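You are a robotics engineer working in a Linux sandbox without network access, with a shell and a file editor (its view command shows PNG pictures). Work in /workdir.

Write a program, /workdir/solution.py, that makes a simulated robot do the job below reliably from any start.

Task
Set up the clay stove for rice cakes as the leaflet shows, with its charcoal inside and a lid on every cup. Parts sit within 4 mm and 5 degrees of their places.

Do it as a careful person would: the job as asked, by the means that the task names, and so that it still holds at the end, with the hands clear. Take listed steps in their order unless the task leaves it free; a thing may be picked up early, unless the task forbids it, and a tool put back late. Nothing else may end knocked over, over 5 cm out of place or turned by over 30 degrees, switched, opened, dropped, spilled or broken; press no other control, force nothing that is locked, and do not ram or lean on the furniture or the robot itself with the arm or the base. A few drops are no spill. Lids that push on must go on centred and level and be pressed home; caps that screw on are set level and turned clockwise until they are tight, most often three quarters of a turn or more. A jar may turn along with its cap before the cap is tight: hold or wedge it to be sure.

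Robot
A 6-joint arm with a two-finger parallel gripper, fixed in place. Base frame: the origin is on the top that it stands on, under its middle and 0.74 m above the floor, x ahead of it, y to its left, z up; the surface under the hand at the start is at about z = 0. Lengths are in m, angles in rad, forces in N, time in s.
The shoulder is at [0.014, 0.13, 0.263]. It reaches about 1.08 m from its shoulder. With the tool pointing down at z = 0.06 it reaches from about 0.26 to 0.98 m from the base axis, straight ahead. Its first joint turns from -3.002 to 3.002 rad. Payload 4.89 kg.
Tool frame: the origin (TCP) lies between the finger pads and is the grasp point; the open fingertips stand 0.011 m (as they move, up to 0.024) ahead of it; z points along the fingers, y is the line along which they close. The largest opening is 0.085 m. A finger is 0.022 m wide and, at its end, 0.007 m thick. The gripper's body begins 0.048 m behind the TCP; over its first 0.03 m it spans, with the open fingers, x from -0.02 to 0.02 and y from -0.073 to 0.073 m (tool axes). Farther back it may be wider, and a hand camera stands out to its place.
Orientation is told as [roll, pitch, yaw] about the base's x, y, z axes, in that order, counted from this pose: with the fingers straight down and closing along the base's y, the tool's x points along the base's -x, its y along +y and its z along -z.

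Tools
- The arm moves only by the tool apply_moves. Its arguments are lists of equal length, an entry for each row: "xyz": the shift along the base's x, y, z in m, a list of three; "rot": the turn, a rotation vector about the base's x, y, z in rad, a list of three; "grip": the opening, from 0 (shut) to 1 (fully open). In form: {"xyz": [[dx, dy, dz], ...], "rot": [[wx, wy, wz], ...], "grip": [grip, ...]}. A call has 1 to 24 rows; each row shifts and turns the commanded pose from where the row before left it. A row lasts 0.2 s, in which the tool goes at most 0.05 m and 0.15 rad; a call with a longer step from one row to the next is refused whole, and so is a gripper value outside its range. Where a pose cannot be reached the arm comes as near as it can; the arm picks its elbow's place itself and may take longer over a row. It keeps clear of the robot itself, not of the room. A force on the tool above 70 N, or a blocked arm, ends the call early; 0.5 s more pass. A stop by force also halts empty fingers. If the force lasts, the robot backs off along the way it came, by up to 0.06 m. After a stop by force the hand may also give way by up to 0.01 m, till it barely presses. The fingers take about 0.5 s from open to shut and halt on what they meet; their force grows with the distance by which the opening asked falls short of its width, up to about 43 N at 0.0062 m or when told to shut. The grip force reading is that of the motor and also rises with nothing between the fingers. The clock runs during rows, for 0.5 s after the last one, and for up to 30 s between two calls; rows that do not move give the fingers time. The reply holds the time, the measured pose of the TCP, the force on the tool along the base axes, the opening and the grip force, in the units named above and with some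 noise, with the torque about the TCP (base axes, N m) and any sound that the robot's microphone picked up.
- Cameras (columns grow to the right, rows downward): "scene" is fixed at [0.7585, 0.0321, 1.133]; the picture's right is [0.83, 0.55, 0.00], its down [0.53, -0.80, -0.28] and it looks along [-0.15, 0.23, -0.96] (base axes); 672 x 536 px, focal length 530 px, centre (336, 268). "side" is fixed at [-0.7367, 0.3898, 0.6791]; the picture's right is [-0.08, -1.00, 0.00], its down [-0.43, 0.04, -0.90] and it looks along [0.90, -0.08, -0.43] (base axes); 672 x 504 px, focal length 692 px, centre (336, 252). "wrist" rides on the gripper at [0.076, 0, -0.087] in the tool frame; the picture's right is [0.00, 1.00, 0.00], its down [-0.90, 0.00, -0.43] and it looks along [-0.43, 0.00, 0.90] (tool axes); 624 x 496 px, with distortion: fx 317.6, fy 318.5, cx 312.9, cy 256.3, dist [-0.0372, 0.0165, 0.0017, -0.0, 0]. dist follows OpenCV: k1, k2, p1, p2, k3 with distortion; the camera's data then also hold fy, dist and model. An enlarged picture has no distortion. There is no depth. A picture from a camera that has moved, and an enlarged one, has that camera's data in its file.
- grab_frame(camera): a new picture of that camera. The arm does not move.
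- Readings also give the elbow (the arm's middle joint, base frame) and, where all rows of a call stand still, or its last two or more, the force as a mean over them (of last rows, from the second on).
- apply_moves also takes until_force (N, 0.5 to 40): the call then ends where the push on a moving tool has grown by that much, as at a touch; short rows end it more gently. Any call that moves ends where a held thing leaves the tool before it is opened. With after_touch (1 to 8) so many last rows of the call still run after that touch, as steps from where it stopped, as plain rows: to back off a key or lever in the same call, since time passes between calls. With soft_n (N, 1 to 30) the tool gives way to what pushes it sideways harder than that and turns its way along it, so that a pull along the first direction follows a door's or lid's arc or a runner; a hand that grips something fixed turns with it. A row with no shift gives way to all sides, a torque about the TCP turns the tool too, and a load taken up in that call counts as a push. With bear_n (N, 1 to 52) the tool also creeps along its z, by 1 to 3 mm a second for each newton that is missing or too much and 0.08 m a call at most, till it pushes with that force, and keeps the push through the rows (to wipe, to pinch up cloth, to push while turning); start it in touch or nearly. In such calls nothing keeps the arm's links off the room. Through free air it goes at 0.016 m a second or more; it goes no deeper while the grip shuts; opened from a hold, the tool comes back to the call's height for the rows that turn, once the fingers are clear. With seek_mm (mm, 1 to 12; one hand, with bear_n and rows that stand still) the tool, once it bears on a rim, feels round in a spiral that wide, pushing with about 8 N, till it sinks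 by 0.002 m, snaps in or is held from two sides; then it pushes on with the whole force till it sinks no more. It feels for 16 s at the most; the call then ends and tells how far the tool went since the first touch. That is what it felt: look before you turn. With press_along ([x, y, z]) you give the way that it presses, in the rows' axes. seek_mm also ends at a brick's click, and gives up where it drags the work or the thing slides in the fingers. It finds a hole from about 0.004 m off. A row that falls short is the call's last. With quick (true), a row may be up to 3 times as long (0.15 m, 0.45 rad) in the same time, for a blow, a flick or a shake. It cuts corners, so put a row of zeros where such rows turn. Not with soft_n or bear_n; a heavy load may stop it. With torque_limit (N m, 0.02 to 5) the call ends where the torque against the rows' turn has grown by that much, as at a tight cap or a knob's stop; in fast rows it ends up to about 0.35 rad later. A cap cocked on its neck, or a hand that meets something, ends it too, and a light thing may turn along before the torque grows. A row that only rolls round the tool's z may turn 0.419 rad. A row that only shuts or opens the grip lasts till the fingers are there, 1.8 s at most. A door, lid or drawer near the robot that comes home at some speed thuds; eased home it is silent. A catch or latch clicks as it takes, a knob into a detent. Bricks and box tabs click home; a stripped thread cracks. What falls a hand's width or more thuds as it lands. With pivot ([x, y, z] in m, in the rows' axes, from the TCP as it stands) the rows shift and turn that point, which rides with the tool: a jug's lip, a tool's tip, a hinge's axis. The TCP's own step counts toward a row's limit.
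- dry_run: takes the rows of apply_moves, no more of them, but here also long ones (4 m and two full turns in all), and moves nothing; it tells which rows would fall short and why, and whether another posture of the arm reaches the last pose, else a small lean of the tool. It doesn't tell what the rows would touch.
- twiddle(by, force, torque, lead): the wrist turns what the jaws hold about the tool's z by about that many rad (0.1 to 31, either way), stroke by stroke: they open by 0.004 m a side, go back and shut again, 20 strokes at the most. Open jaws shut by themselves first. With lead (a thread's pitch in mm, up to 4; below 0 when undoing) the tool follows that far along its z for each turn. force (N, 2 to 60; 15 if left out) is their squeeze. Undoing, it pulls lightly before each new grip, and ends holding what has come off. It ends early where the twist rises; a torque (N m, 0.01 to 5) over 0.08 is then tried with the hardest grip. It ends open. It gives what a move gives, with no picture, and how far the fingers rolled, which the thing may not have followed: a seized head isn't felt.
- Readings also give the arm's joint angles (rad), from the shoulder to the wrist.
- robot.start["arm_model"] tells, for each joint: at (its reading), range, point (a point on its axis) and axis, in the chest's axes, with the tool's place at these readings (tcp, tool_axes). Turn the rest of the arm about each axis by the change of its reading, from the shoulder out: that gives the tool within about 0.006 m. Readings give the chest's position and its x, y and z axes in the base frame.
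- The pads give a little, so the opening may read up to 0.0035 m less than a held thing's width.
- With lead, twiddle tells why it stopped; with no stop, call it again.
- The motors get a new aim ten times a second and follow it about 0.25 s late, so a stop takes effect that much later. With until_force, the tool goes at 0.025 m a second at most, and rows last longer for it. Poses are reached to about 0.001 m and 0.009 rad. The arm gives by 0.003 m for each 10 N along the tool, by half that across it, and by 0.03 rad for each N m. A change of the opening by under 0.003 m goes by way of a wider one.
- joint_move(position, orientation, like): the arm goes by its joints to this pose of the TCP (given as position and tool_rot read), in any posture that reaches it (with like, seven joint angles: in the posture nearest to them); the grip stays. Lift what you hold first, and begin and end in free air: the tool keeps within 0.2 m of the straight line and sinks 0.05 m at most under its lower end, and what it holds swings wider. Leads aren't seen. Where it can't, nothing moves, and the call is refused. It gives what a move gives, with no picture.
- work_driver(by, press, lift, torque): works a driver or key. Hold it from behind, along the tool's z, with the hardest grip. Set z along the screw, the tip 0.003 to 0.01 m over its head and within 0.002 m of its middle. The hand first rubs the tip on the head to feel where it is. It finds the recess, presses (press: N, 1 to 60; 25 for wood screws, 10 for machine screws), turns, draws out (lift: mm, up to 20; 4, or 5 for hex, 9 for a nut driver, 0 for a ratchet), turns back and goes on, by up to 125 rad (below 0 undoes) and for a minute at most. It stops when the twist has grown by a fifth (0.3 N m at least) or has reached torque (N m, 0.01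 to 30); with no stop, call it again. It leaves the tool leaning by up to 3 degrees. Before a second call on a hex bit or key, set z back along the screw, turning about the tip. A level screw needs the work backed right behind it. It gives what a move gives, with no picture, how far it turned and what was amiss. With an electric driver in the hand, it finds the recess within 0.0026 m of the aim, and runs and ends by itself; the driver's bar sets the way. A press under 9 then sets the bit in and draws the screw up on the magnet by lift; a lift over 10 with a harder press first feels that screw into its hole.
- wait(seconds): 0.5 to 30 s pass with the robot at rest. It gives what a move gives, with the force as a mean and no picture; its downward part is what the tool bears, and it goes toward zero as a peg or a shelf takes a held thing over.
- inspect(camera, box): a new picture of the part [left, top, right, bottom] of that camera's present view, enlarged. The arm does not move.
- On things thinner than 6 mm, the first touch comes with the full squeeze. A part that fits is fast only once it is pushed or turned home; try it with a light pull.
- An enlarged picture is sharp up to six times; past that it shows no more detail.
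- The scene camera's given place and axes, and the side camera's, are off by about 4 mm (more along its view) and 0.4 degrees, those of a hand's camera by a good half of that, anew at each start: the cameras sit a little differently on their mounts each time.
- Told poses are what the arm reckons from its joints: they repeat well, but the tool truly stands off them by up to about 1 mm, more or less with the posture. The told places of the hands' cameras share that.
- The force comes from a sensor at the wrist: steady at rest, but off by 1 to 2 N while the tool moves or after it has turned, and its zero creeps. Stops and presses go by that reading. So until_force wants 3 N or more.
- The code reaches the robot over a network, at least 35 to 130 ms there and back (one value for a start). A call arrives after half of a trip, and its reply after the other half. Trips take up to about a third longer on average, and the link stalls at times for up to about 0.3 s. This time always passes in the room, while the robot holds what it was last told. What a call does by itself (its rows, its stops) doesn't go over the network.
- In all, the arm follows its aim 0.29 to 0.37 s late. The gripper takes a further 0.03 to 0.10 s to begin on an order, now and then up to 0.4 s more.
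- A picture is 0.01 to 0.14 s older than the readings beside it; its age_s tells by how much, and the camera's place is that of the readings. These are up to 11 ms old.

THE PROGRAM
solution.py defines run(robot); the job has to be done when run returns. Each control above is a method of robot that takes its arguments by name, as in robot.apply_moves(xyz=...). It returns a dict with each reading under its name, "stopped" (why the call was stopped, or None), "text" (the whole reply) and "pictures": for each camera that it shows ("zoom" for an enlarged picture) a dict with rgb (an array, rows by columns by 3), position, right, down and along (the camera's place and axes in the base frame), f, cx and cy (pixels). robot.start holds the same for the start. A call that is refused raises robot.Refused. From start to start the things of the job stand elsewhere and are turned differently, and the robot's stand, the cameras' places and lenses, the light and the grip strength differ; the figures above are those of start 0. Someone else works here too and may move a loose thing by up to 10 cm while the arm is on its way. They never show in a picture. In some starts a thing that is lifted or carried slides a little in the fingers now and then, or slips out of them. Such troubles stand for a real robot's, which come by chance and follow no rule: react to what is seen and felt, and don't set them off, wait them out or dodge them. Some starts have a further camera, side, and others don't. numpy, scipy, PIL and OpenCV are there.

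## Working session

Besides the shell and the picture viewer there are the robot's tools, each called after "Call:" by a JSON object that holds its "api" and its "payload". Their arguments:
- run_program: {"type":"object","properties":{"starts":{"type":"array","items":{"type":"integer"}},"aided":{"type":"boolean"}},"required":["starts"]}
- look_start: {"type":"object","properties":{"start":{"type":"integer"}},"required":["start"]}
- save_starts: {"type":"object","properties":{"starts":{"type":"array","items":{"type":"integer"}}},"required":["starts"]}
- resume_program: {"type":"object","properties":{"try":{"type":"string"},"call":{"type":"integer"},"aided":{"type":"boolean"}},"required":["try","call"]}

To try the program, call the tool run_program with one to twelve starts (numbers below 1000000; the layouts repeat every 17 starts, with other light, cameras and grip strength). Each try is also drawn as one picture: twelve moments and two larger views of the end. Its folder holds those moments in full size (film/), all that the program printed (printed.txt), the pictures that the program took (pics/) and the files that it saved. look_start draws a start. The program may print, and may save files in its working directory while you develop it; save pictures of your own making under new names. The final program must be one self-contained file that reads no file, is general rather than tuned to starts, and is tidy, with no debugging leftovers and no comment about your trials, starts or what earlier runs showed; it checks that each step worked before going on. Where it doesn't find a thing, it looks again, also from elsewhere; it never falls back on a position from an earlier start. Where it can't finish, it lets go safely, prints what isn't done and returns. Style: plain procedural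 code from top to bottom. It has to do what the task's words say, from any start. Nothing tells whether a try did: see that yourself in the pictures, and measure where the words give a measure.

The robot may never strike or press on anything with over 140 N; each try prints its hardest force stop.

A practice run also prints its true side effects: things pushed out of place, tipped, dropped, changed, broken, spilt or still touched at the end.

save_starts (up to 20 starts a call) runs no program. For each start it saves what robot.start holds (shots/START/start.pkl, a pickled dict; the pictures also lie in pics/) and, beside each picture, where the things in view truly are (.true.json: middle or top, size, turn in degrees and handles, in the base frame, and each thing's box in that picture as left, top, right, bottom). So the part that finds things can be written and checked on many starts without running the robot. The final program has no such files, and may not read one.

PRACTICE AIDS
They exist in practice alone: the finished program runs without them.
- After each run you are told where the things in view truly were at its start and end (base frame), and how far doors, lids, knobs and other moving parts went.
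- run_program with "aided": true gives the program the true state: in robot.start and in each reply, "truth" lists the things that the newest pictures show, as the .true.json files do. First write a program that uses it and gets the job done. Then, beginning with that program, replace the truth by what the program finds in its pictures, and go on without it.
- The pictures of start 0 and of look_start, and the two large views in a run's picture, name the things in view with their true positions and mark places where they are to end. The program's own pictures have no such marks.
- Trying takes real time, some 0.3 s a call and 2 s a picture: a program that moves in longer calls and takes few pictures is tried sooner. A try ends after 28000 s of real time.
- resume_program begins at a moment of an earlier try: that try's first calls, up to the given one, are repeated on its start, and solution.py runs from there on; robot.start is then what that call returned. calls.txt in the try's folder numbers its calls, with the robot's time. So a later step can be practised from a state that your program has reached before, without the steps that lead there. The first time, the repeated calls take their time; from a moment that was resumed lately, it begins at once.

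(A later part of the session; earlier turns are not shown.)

```bash
cd /workdir/dev && ls -la . src && cat build.sh && wc -l src/* && cat src/10_shapes.py
```

```text
.:
total 124
drwxr-xr-x 4 agent agent 4096 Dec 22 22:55 .
drwxr-xr-x 8 agent agent 4096 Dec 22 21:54 ..
-rw-r--r-- 1 agent agent 1798 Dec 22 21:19 base.py
-rwxr-xr-x 1 agent agent  187 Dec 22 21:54 build.sh
-rw-r--r-- 1 agent agent 1829 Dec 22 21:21 cal0.py
-rw-r--r-- 1 agent agent 5728 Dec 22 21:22 cal1.py
-rw-r--r-- 1 agent agent 3230 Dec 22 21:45 cal2.py
-rw-r--r-- 1 agent agent 1978 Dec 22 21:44 col0.py
-rw-r--r-- 1 agent agent 1057 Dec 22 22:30 digest.py
-rw-r--r-- 1 agent agent 4097 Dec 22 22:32 door1.py
-rw-r--r-- 1 agent agent 1110 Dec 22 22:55 drops.py
-rw-r--r-- 1 agent agent 2294 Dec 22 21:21 geo.py
-rw-r--r-- 1 agent agent  176 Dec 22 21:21 he0.npy
-rw-r--r-- 1 agent agent  712 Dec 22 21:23 leaf0.py
-rw-r--r-- 1 agent agent  758 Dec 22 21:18 montage.py
-rw-r--r-- 1 agent agent  354 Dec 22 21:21 show.py
drwxr-xr-x 2 agent agent 4096 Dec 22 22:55 src
drwxr-xr-x 2 agent agent 4096 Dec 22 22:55 src_v1
-rw-r--r-- 1 agent agent 1585 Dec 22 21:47 t1.py
-rw-r--r-- 1 agent agent 4272 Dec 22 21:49 t2.py
-rw-r--r-- 1 agent agent  349 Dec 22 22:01 t3.py
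-rw-r--r-- 1 agent agent  787 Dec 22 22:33 t4.py
-rw-r--r-- 1 agent agent  375 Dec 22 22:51 t5.py
-rw-r--r-- 1 agent agent  736 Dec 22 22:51 t6.py
-rw-r--r-- 1 agent agent  925 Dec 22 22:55 t7.py
-rw-r--r-- 1 agent agent 5124 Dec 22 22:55 tail.py
-rw-r--r-- 1 agent agent 2544 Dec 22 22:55 vt.py

src:
total 84
drwxr-xr-x 2 agent agent  4096 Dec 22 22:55 .
drwxr-xr-x 4 agent agent  4096 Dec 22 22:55 ..
-rw-r--r-- 1 agent agent  9876 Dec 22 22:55 10_shapes.py
-rw-r--r-- 1 agent agent 15006 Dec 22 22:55 20_seeing.py
-rw-r--r-- 1 agent agent 16001 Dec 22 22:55 30_moving.py
-rw-r--r-- 1 agent agent 14856 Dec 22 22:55 40_finding.py
-rw-r--r-- 1 agent agent 15961 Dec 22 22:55 50_steps.py
#!/bin/bash
cd /workdir/dev; cat src/*.py > ../solution.py; [ "$1" = final ] || cat tail.py ${1:+$1} >> ../solution.py; python3 -m py_compile ../solution.py && wc -l ../solution.py; date
  230 src/10_shapes.py
  291 src/20_seeing.py
  327 src/30_moving.py
  301 src/40_finding.py
  350 src/50_steps.py
 1499 total
"""Sets up the clay rice cake stove: grate, charcoal, door, cup plate, six cups, six lids.

Parts are found by colour and measured by fitting their edges to the wrist camera's pictures:
on the table, in the fingers, and again where they were put. Lengths are in m, angles in rad,
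and poses are 4 x 4 matrices in the base frame. A part's origin is the middle of its foot.
"""
from itertools import product
from types import SimpleNamespace as Record

import cv2
import numpy as np
from scipy.optimize import least_squares
from scipy.spatial.transform import Rotation

MM = 0.001
DEG = np.pi / 180
TURN = 2 * np.pi
UP = np.array([0.0, 0.0, 1.0])
FINGERS_DOWN = np.diag([-1.0, 1.0, -1.0, 1.0])


class Trouble(Exception):
    """A step did not work."""


# ---------------------------------------------------------------- poses

def frame(xyz=(0, 0, 0), yaw=0.0, pitch=0.0, roll=0.0):
    cy, cp, cr = np.cos([yaw, pitch, roll])
    sy, sp, sr = np.sin([yaw, pitch, roll])
    return np.array([[cy * cp, cy * sp * sr - sy * cr, cy * sp * cr + sy * sr, xyz[0]],
                     [sy * cp, sy * sp * sr + cy * cr, sy * sp * cr - cy * sr, xyz[1]],
                     [-sp, cp * sr, cp * cr, xyz[2]],
                     [0, 0, 0, 1.0]])


def nudge(step):
    """The pose made of a shift and a rotation vector."""
    pose = frame(step[:3])
    pose[:3, :3] = cv2.Rodrigues(np.asarray(step[3:], float))[0]
    return pose


def inverse(pose):
    return np.linalg.inv(pose)


def carried(pose, points):
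    return np.asarray(points, float) @ pose[:3, :3].T + pose[:3, 3]


def raised(pose, height):
    return frame((0, 0, height)) @ pose


def backed(hand, distance):
    """The hand drawn back along its fingers."""
    return hand @ frame((0, 0, -distance))


def unit(vectors):
    return vectors / np.maximum(np.linalg.norm(vectors, axis=-1, keepdims=True), 1e-12)


def wrapped(angle, period=TURN):
    return (angle + period / 2) % period - period / 2


def yaw_of(pose):
    return np.arctan2(pose[1, 0], pose[0, 0])


def tilt_of(pose):
    return np.arccos(np.clip(pose[2, 2], -1, 1))


def lean_of(hand):
    return np.pi - tilt_of(hand)


def level(pose, height):
    return frame((*pose[:2, 3], height), yaw_of(pose))


def apart(one, other):
    """Level distance between two poses."""
    return np.linalg.norm(one[:2, 3] - other[:2, 3])


def turn_between(one, other):
    return Rotation.from_matrix(other[:3, :3] @ one[:3, :3].T).as_rotvec()


# ---------------------------------------------------------------- shapes of the parts
# A shape is a table of edge points, written in mm. A row holds the point, the edge's direction,
# the normals of its two faces, its rounding, and whether it shows other than as an outline.

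def edge_rows(points, along, one, other, rounding, crease):
    count = len(points)
    vectors = [np.broadcast_to(v, (count, 3)) for v in (along, one, other)]
    return np.column_stack([points * MM, *vectors, np.full(count, rounding * MM), np.full(count, crease)])


def ring(radius, z, one, other, at=(0, 0), rounding=0.0, crease=True, count=48):
    """A level circle. Its faces' normals are in degrees: 0 outward, 90 up, 180 inward, -90 down."""
    angles = np.arange(count) * TURN / count
    out = np.column_stack([np.cos(angles), np.sin(angles), np.zeros(count)])
    faces = [np.cos(slope * DEG) * out + np.sin(slope * DEG) * UP for slope in (one, other)]
    return edge_rows(radius * out + [*at, z], np.cross(UP, out), *faces, rounding, crease)


def line(start, end, one, other, rounding=0.0, crease=True):
    start, end = np.array(start, float), np.array(end, float)
    count = max(2, int(np.linalg.norm(end - start) / 2))
    points = start + np.outer((np.arange(count) + 0.5) / count, end - start)
    return edge_rows(points, unit(end - start), one, other, rounding, crease)


def block(low, high, rounding=0.0, sides=True, crease=True):
    """The edges of a box, or those of its top alone."""
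    corner = {-1: np.array(low, float) + rounding, 1: np.array(high, float) - rounding}
    axes, edges = np.eye(3), []
    for run, first, second in ((0, 1, 2), (1, 0, 2), (2, 0, 1)):
        for a, b in ((-1, -1), (-1, 1), (1, -1), (1, 1)):
            if sides or (second == 2 and b == 1):
                foot = axes[first] * corner[a] + axes[second] * corner[b]
                ends = [foot + axes[run] * corner[end] for end in (-1, 1)]
                edges.append(line(*ends, a * axes[first], b * axes[second], rounding, crease))
    return np.vstack(edges)


def posed(shape, pose):
    rows = shape.copy()
    rows[:, :12] = (shape[:, :12].reshape(-1, 3) @ pose[:3, :3].T).reshape(-1, 12)
    rows[:, :3] += pose[:3, 3]
    return rows


def repeated(count, *edges):
    return np.vstack([posed(np.vstack(edges), frame(yaw=k * TURN / count)) for k in range(count)])


def flank(radius, low, high):
    """The outline of a cylinder's side."""
    faces = [(np.cos(angle * DEG), np.sin(angle * DEG), 0) for angle in (-7.5, 7.5)]
    return repeated(24, line((radius, 0, low), (radius, 0, high), *faces, crease=False)[::2])


def circle_of(count, radius, first=0.0):
    angles = first + np.arange(count) * TURN / count
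    return radius * np.column_stack([np.cos(angles), np.sin(angles)])


CUP_HOLES = np.vstack([[0, 0], circle_of(5, 72, -90 * DEG)])
STOVE_RIM = np.vstack([
    ring(100, 125, 90, 160, count=90),
    ring(113.5, 122.5, 90, -20, rounding=2.5, crease=False, count=90),
    repeated(5, block((-3.7, 104.5, 125), (3.7, 114.7, 140), sides=False),
             *[line((6.8 * s, 104.5, 134), (6.8 * s, 114.7, 134), (s, 0, 0), (0.89 * s, 0, 0.45), crease=False)
               for s in (-1, 1)])])
STOVE_MOUTH = np.vstack([
    block((26, -147, 12), (41, -138.8, 52), 0.5, sides=False),
    block((-41, -147, 12), (-26, -138.8, 52), 0.5, sides=False),
    line((-41, -129.4, 52), (41, -129.4, 52), (0, -1, 0), UP),
    *[line((32.2 * s, -138.8, 52), (32.2 * s, -129.4, 52), (-s, 0, 0), UP) for s in (-1, 1)],
    *[line((40.5 * s, -138, 51.5), (40.5 * s, -112, 51.5), (s, 0, 0), UP, 0.5) for s in (-1, 1)],
    line((-40, -146.5, 0.5), (40, -146.5, 0.5), (0, -1, 0), -UP, 0.5)])
GRATE = np.vstack([
    ring(65.5, 9.6, 90, 0, count=72), ring(65.5, 0, 0, -90, count=72),
    ring(29, 24, 90, 0), ring(23.5, 22, 135, 180), ring(7, 9.6, 90, 180, count=12),
    *[ring(6, 9.6, 90, 180, at, count=10) for at in circle_of(12, 48)]])
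CHARCOAL = np.vstack([
    ring(22, 43.5, 45, 0, crease=False), ring(22, 1.5, 0, -45, crease=False), flank(22, 2, 43),
    ring(20.5, 45, 90, 45, crease=False), ring(20.5, 0, -45, -90, crease=False),
    ring(6, 45, 90, 90, count=20), ring(6, 0, -90, -90, count=20)])
DOOR_LEAF = block((-31, -3.5, 0), (31, 3.5, 46), 0.6)
DOOR_TAB = block((-15, -6, 46), (15, 6, 66.3), 2.4, crease=False)
DOOR = np.vstack([DOOR_LEAF[(abs(DOOR_LEAF[:, 0]) > 16 * MM) | (DOOR_LEAF[:, 2] < 40 * MM)],
                  DOOR_TAB[DOOR_TAB[:, 2] > 49 * MM]])
DOOR_IN_HOLDER = np.vstack([DOOR[DOOR[:, 2] > 16 * MM], block((-40, -20, -8), (40, 20, 0), 0.7, crease=False)])
DOOR_IN_SLOT = DOOR[DOOR[:, 2] > 40 * MM]
PLATE_RIM = np.vstack([
    ring(116, 11, 90, 0, count=110), ring(116, 0, 0, -90, count=110),
    repeated(5, line((-8.5, 102.1, 11), (8.5, 102.1, 11), (0, 1, 0), UP),
             *[line((8.5 * s, 102.1, 11), (8.5 * s, 115.7, 11), (-s, 0, 0), UP) for s in (-1, 1)])])
PLATE = np.vstack([
    PLATE_RIM, *[ring(26.5, z, face, 180, at, count=32) for at in CUP_HOLES for z, face in ((11, 90), (0, -90))]])
STOVE_COVERED = posed(PLATE_RIM, frame((0, 0, 0.125)))
CUP = np.vstack([
    ring(28, 23, 90, 0, rounding=1.0, crease=False), ring(25, 24, 90, 90), ring(28.5, 14, 0, -80, rounding=0.5),
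    flank(29, 15, 23), ring(15, 0, -90, -90, count=24)])
LID = np.vstack([
    ring(29, 9.1, 80, 0, crease=False), ring(29, 6, 0, -90, crease=False), ring(23, 0, -90, -90),
    ring(7, 31, 90, 90, count=16), ring(8.5, 29, 40, 0, crease=False, count=16)])

# Per kind, in mm: its outer radius and height; the width that the fingers hold, how wide they open for it,
# and between which heights they hold; the width and height at which they hold it when it has fallen over;
# how deep it sinks into its place, and how far the hand may lean there (degrees); how many ways round it
# fits (0: any), and whether it is the same upside down.
KINDS = {
    "grate": Record(shape=GRATE, radius=66, height=24, width=58, opening=72, band=(11, 24), fallen=None,
                    sink=8, lean=19, ways=12, reversible=False),
    "charcoal": Record(shape=CHARCOAL, radius=22, height=45, width=44, opening=60, band=(20, 44), fallen=(44, 22.5),
                       sink=15, lean=19, ways=0, reversible=True),
    "door": Record(shape=DOOR, radius=32, height=66, width=30, opening=44, band=(48, 66), fallen=(30, 58),
                   sink=40, lean=50, ways=2, reversible=False),
    "plate": Record(shape=PLATE, radius=116, height=11, width=23, opening=42, band=(1.3, 11), fallen=None,
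                    sink=15, lean=19, ways=5, reversible=True),
    "cup": Record(shape=CUP, radius=29, height=24, width=58, opening=69, band=(15, 24), fallen=(58, 19),
                  sink=14, lean=34, ways=0, reversible=False),
    "lid": Record(shape=LID, radius=29, height=31, width=17, opening=34, band=(15.5, 31), fallen=(58, 7.5),
                  sink=6, lean=40, ways=0, reversible=False),
}


def middle_of(part, pose=None):
    return carried(part.pose if pose is None else pose, (0, 0, KINDS[part.kind].height * MM / 2))


def points_of(part, pose=None):
    return carried(part.pose if pose is None else pose, KINDS[part.kind].shape[:, :3])


def flipped(part, pose):
    return pose @ frame((0, 0, KINDS[part.kind].height * MM), pitch=np.pi)


def standing(part):
    """Whether the part is upright on the table, or in its holder."""
    return tilt_of(part.pose) < 0.1 * DEG and part.pose[2, 3] < 0.01
```

```bash
cd /workdir/dev && cat src/20_seeing.py
```

```text
# ---------------------------------------------------------------- pictures

def told_camera(picture):
    u, _, v = np.linalg.svd(np.column_stack([picture["right"], picture["down"], picture["along"]]))
    pose = frame(picture["position"])
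    pose[:3, :3] = u @ v
    return pose


def make_view(picture, camera, hand=None, gap=0.0):
    """A picture with its lens, its camera's pose and, for the wrist camera, the hand's pose."""
    return Record(rgb=np.asarray(picture["rgb"], np.float32), camera=camera, hand=hand, gap=gap,
                  focal=np.array([picture["f"], picture.get("fy", picture["f"])]),
                  centre=np.array([picture["cx"], picture["cy"]]) - 0.5,
                  dist=np.array(picture.get("dist", np.zeros(5)), float), edges=None, colours=None)


def project(view, points):
    local = (np.asarray(points) - view.camera[:3, 3]) @ view.camera[:3, :3]
    flat = np.clip(local[..., :2] / np.maximum(local[..., 2:], 1e-6), -3, 3)
    if view.dist.any():
        k1, k2, p1, p2, k3 = view.dist
        x, y = flat[..., 0], flat[..., 1]
        r = x * x + y * y
        scale = 1 + r * (k1 + r * (k2 + r * k3))
        flat = np.stack([x * scale + 2 * p1 * x * y + p2 * (r + 2 * x * x),
                         y * scale + 2 * p2 * x * y + p1 * (r + 2 * y * y)], -1)
    return flat * view.focal + view.centre


def fingertip(gap):
    """How far the fingertips stand ahead of the TCP at this opening."""
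    return np.sqrt(0.057 ** 2 - (gap / 2 - 0.006) ** 2) - 0.0325


def in_sight(view, points):
    """Which points lie within the picture and not behind the fingers."""
    pixels = project(view, points)
    seen = ((pixels > 3) & (pixels < np.array(view.rgb.shape[1::-1]) - 4)).all(-1)
    if view.hand is not None:
        eye, local = (carried(inverse(view.hand), p) for p in (view.camera[:3, 3], points))
        for face, back, thick, flare in ((11, 1, 8, 0), (7, 5, 12.5, 0.8), (0, 1, 8, 0.5), (-11, 1, 8, 0.8)):
            share = (eye[0] - face * MM) / np.maximum(eye[0] - local[..., 0], 1e-6)
            _, y, z = np.moveaxis(eye + share[..., None] * (local - eye), -1, 0)
            out, behind = abs(y) - view.gap / 2, fingertip(view.gap) - back * MM - z
            finger = (behind > 0) & (out > -MM) & (out < thick * MM + flare * behind)
            seen &= ~((share < 1) & (finger | (z < -0.045)))
    return seen


def sample(image, pixels):
    pixels = pixels.astype(np.float32)
    return cv2.remap(image, pixels[..., 0], pixels[..., 1], cv2.INTER_LINEAR, borderMode=cv2.BORDER_REPLICATE)


# ---------------------------------------------------------------- measuring by edges

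def edge_maps(view):
    """The smoothed picture and, for eight directions, each pixel's distance to such an edge."""
    if view.edges is None:
        smooth = cv2.GaussianBlur(view.rgb, (0, 0), 1.1)
        level = cv2.GaussianBlur(view.rgb.mean(2), (0, 0), 3.0) + 15
        dx, dy = (cv2.Sobel(smooth, cv2.CV_32F, *way, scale=125) / level[..., None] for way in ((1, 0), (0, 1)))
        channel = (dx * dx + dy * dy).argmax(2)[..., None]
        dx, dy = (np.take_along_axis(d, channel, 2)[..., 0] for d in (dx, dy))
        faint = max(9.0, 3 * float(np.median(np.hypot(dx, dy))))
        found = cv2.Canny((10 * dx).astype(np.int16), (10 * dy).astype(np.int16),
                          10 * faint, 20 * faint, L2gradient=True) > 0
        way = np.arctan2(dy, dx)
        maps = [cv2.distanceTransform((~found | (abs(wrapped(way - k * np.pi / 8, np.pi)) > 0.42)).astype(np.uint8),
                                      cv2.DIST_L2, 3) for k in range(8)]
        view.edges = Record(smooth=smooth, level=level, faint=faint / 1000, distance=np.minimum(maps, 99))
    return view.edges


def outline(view, shape, pose):
    """The shape's edge points that the view shows, in its own frame, and their normals in the picture."""
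    rows = posed(shape, pose)
    points, along, one, other = (rows[:, k:k + 3] for k in (0, 3, 6, 9))
    sight = unit(view.camera[:3, 3] - points)
    first, second = (one * sight).sum(1) > 0.03, (other * sight).sum(1) > 0.03
    side = unit(np.cross(along, sight))
    side *= np.sign((side * (one + other)).sum(1))[:, None]
    points = points + rows[:, 12:13] * np.where((first != second)[:, None], side, unit(one + other))
    shown = ((first != second) | (first & second & (rows[:, 13] > 0))) & in_sight(view, points)
    points, along = points[shown], along[shown]
    way = unit(project(view, points + 1e-4 * along) - project(view, points))
    return carried(inverse(pose), points), way[:, ::-1] * [1, -1]


def edge_distances(view, points, normals):
    distance = edge_maps(view).distance
    ways = np.round(np.arctan2(normals[:, 1], normals[:, 0]) * 8 / np.pi).astype(int) % 8
    pixels = np.clip(np.round(project(view, points)).astype(int), 0, np.array(distance.shape[:0:-1]) - 1)
    return distance[ways, pixels[..., 1], pixels[..., 0]]


def support(views, shape, pose):
    """The share of the shape's visible edges that the pictures bear out."""
    outlines = [(view, *outline(view, shape, pose)) for view in views]
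    distances = np.concatenate([edge_distances(view, carried(pose, points), normals)
                                for view, points, normals in outlines])
    return float((distances < 2.1).sum() / max(len(distances), 40 * len(views)))


def likeness(views, shape, poses, blur, count):
    """A rough score for each of many like poses, from that many edge points and within the blur."""
    scores = np.zeros(len(poses))
    for view in views:
        points, normals = outline(view, shape, poses[0])
        if len(points) >= 20:
            few = slice(None, None, 1 + len(points) // count)
            places = points[few] @ poses[:, :3, :3].transpose(0, 2, 1) + poses[:, None, :3, 3]
            pixels = max(1.5, blur * view.focal[0] / np.linalg.norm(poses[0, :3, 3] - view.camera[:3, 3]))
            scores += (1 / (1 + (edge_distances(view, places, normals[few]) / pixels) ** 2)).mean(1)
    return scores / len(views)


def nearest_edges(view, shape, pose, reach):
    """Pairs the shape's edge points with the picture's edges, to a fraction of a pixel."""
    points, normals = outline(view, shape, pose)
    if len(points) == 0:
        return points, normals, normals
    maps, pixels = edge_maps(view), project(view, carried(pose, points))
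    steps = np.arange(-reach - 1, reach + 1.1)
    track = pixels[:, None] + normals[:, None] * steps[:, None]
    aside = (normals[:, ::-1] * [1, -1])[:, None]
    colours = sum(sample(maps.smooth, track + k * aside) for k in (-1.5, 0, 1.5)) / 3
    slope = np.linalg.norm(np.gradient(colours, axis=1), axis=2) / sample(maps.level, pixels[:, None])
    before, here, after = slope[:, :-2], slope[:, 1:-1], slope[:, 2:]
    worth = ((here >= before) & (here > after) & (here > maps.faint)) * np.sqrt(here)
    worth = worth * np.exp(-2 * (steps[1:-1] / reach) ** 2)
    best = np.arange(len(points)), worth.argmax(1)
    bend = np.minimum(before[best] - 2 * here[best] + after[best], -1e-9)
    offsets = steps[1:-1][best[1]] + 0.5 * (before[best] - after[best]) / bend
    found = worth[best] > 0
    return points[found], normals[found], (pixels + normals * offsets[:, None])[found]


def misses(view, pose, pairs):
    points, normals, pixels = pairs
    return ((project(view, carried(pose, points)) - pixels) * normals).sum(1)


def fit(views, shape, guess, spans, axes=None):
    """The pose near the guess that best matches the pictures' edges, and its support.

    The spans tell how far it may shift along and turn about the axes (the guess's own by default).
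    """
    axes = guess if axes is None else axes
    spans, inner = np.array(spans, float), inverse(axes) @ guess
    extent = max(spans[:3].max(), np.linalg.norm(shape[:, :2], axis=1).mean() * spans[3:].max())
    dice = np.random.default_rng(0)

    def pose_at(share):
        return axes @ nudge(share * spans) @ inner

    def searched(blur):
        trials = np.vstack([np.zeros(6), dice.uniform(-1, 1, (1200, 6))])
        for scatter in (0.15, 0.07, 0.03, 0.015, 0.0):
            steps = np.tile(np.eye(4), (len(trials), 1, 1))
            steps[:, :3, :3] = Rotation.from_rotvec(trials[:, 3:] * spans[3:]).as_matrix()
            steps[:, :3, 3] = trials[:, :3] * spans[:3]
            scores = likeness(views, shape, axes @ steps @ inner, blur, 260 // len(views))
            best = trials[np.argsort(0.005 * (trials ** 2).sum(1) - scores)[:15]]
            trials = np.vstack([best, np.repeat(best, 35, 0) + scatter * dice.normal(size=(525, 6))])
            blur /= 1.8
        return trials[0]

    def all_misses(share, pairs):
        pose = pose_at(share)
        return np.concatenate([misses(view, pose, found) for view, found in zip(views, pairs)] + [0.5 * share])

    def polished(share, reaches):
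        for reach in reaches:
            pairs = [nearest_edges(view, shape, pose_at(share), reach) for view in views]
            share = least_squares(all_misses, share, args=(pairs,), loss="cauchy", f_scale=0.25 * reach, max_nfev=15).x
        return pose_at(share), support(views, shape, pose_at(share))

    found = [polished(np.zeros(6), (10, 5, 3, 2))]
    for fineness in (10, 4, 7):
        found.append(polished(searched(extent / fineness), (4, 3, 2)))
        if best_of(found)[1] > 0.75:
            break
    return best_of(found)


def best_of(fits):
    return max(fits, key=lambda found: found[1])


def spans_of(sideways, up=0.0, tilt=0.0, yaw=0.0):
    """Spans for fit, from mm and degrees."""
    return sideways * MM, sideways * MM, up * MM, tilt * DEG, tilt * DEG, yaw * DEG


def fits_anyhow(views, part, spot, reach):
    """Fits of the part lying in any way, within reach of a spot on the surface under it."""
    kind, dice = KINDS[part.kind], np.random.default_rng(0)
    turns = [frame(yaw=yaw * DEG, roll=roll * DEG) for roll in (0, 90, 180) for yaw in range(0, 360, 10)]
    turns += [nudge(np.append(np.zeros(3), turn)) for turn in Rotation.from_quat(dice.normal(size=(700, 4))).as_rotvec()]
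    size, rated = max(kind.radius, kind.height / 2) * MM, []
    for turn in turns:
        rest = frame(spot - np.append(middle_of(part, turn)[:2], points_of(part, turn)[:, 2].min())) @ turn
        poses = np.tile(rest, (300, 1, 1))
        poses[1:, :2, 3] += dice.uniform(-reach, reach, (299, 2))
        poses[150:, 2, 3] += dice.uniform(0, 0.025, 150)
        poses = poses[np.argsort(-likeness(views, kind.shape, poses, size / 6, 45))[:4]].repeat(30, 0)
        poses[1:, :3, 3] += dice.normal(size=(119, 3)) * reach / 12
        scores = likeness(views, kind.shape, poses, size / 12, 90)
        rated.append((scores.max(), poses[scores.argmax()]))
    spans = spans_of(0.25 * size / MM, 0.25 * size / MM, 15, 15 if kind.ways else 0)
    return [fit(views, kind.shape, pose, spans, pose @ frame((0, 0, kind.height * MM / 2)))
            for _, pose in sorted(rated, key=lambda option: -option[0])[:14]]


# ---------------------------------------------------------------- finding by colour

CELL = 0.003
GRID = np.stack(np.meshgrid(np.arange(-0.45, 1.25, CELL), np.arange(-0.85, 0.95, CELL)), -1)


def colour_masks(rig, view):
    """Which pixels have each material's colour. Colours are taken relative to the green table top."""
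    if view.colours is None:
        red, green, blue = np.moveaxis(np.log(cv2.GaussianBlur(view.rgb, (0, 0), 0.8) + 6), 2, 0)
        tones = np.stack([red - green, green - blue, green], -1)
        greenish = (red - green < -0.04) & (green - blue > 0.04) & (green > np.log(50))
        on_wrist = view.hand is not None
        if greenish.mean() > 0.03:
            rig.table_tone[on_wrist] = np.median(tones[greenish], 0)
        warm, yellow, light = np.moveaxis(tones - rig.table_tone[on_wrist], 2, 0)
        plain = (warm > 0.13) & (warm < 0.42) & (yellow < 0.14)
        masks = dict(table=(abs(warm) < 0.13) & (yellow > -0.18) & (light > -1.5),
                     clay=(warm > 0.6) & (light > -1.15),
                     brown=(warm > 0.45) & (light < -0.95),
                     tan=(warm > 0.3) & (warm < 0.62) & (yellow > 0.14) & (light > -0.95),
                     black=(warm > 0.1) & (warm < 0.47) & (yellow < 0.28) & (light < -0.9),
                     grey=plain & (light > -0.9) & (light < 0.05),
                     paper=plain & (light > -0.45))
        view.colours = {name: mask.astype(np.float32) for name, mask in masks.items()}
    return view.colours


def laid_flat(rig, view, height):
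    """The colour masks laid on the grid at this height, and which cells the view shows."""
    points = np.dstack([GRID, np.full(GRID.shape[:2], height)])
    pixels, shown = project(view, points), in_sight(view, points).astype(np.float32)
    return {name: sample(mask, pixels) * shown for name, mask in colour_masks(rig, view).items()}, shown


def ring_mean(image, inner, outer):
    reach = int(outer * MM / CELL) + 1
    radii = np.hypot(*np.mgrid[-reach:reach + 1, -reach:reach + 1]) * CELL / MM
    kernel = ((radii >= inner) & (radii <= outer)).astype(np.float32)
    return cv2.filter2D(image, -1, kernel / kernel.sum())


def sightings(rig, view, kind, floor=0.0):
    """Where the view shows a part of this kind standing on that floor: (score, xy), the best first."""
    look = LOOKS[kind]
    masks, shown = laid_flat(rig, view, floor + look.height * MM)
    around = masks["table"] if floor == 0 else shown - masks[look.colour]
    score = ring_mean(0.7 * around + 0.3 * (shown - masks[look.colour]), *look.around)
    for zone in look.zones:
        score *= ring_mean(masks[look.colour], *zone)
    if look.middle:
        score *= ring_mean(sum(masks[name] for name in look.middle[0]), *look.middle[1]).clip(0, 1)
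    score = cv2.GaussianBlur(score, (0, 0), 1.0)
    found = []
    while score.max() > 0.3:
        cell = np.unravel_index(score.argmax(), score.shape)
        found.append((float(score[cell]), GRID[cell]))
        cv2.circle(score, (int(cell[1]), int(cell[0])), int(1.3 * look.around[0] * MM / CELL), 0, -1)
    return found


# How each kind looks from above, in mm: rings of its colour at a height, and the ring of table around it.
LOOKS = {
    "stove": Record(colour="clay", height=125, zones=[(98, 113)], around=(120, 135),
                    middle=(("clay", "brown"), (0, 95))),
    "plate": Record(colour="clay", height=10, zones=[(30, 42), (102, 113)], around=(121, 133),
                    middle=(("table",), (0, 19))),
    "grate": Record(colour="grey", height=10, zones=[(31, 41), (55, 63)], around=(71, 83), middle=None),
    "charcoal": Record(colour="black", height=25, zones=[(0, 20)], around=(34, 46), middle=None),
    "cup": Record(colour="brown", height=19, zones=[(0, 27)], around=(34, 43), middle=None),
    "lid": Record(colour="tan", height=9, zones=[(0, 20), (20, 27)], around=(33, 41), middle=None),
    "door": Record(colour="tan", height=22, zones=[(0, 18)], around=(50, 62), middle=None),
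}
```

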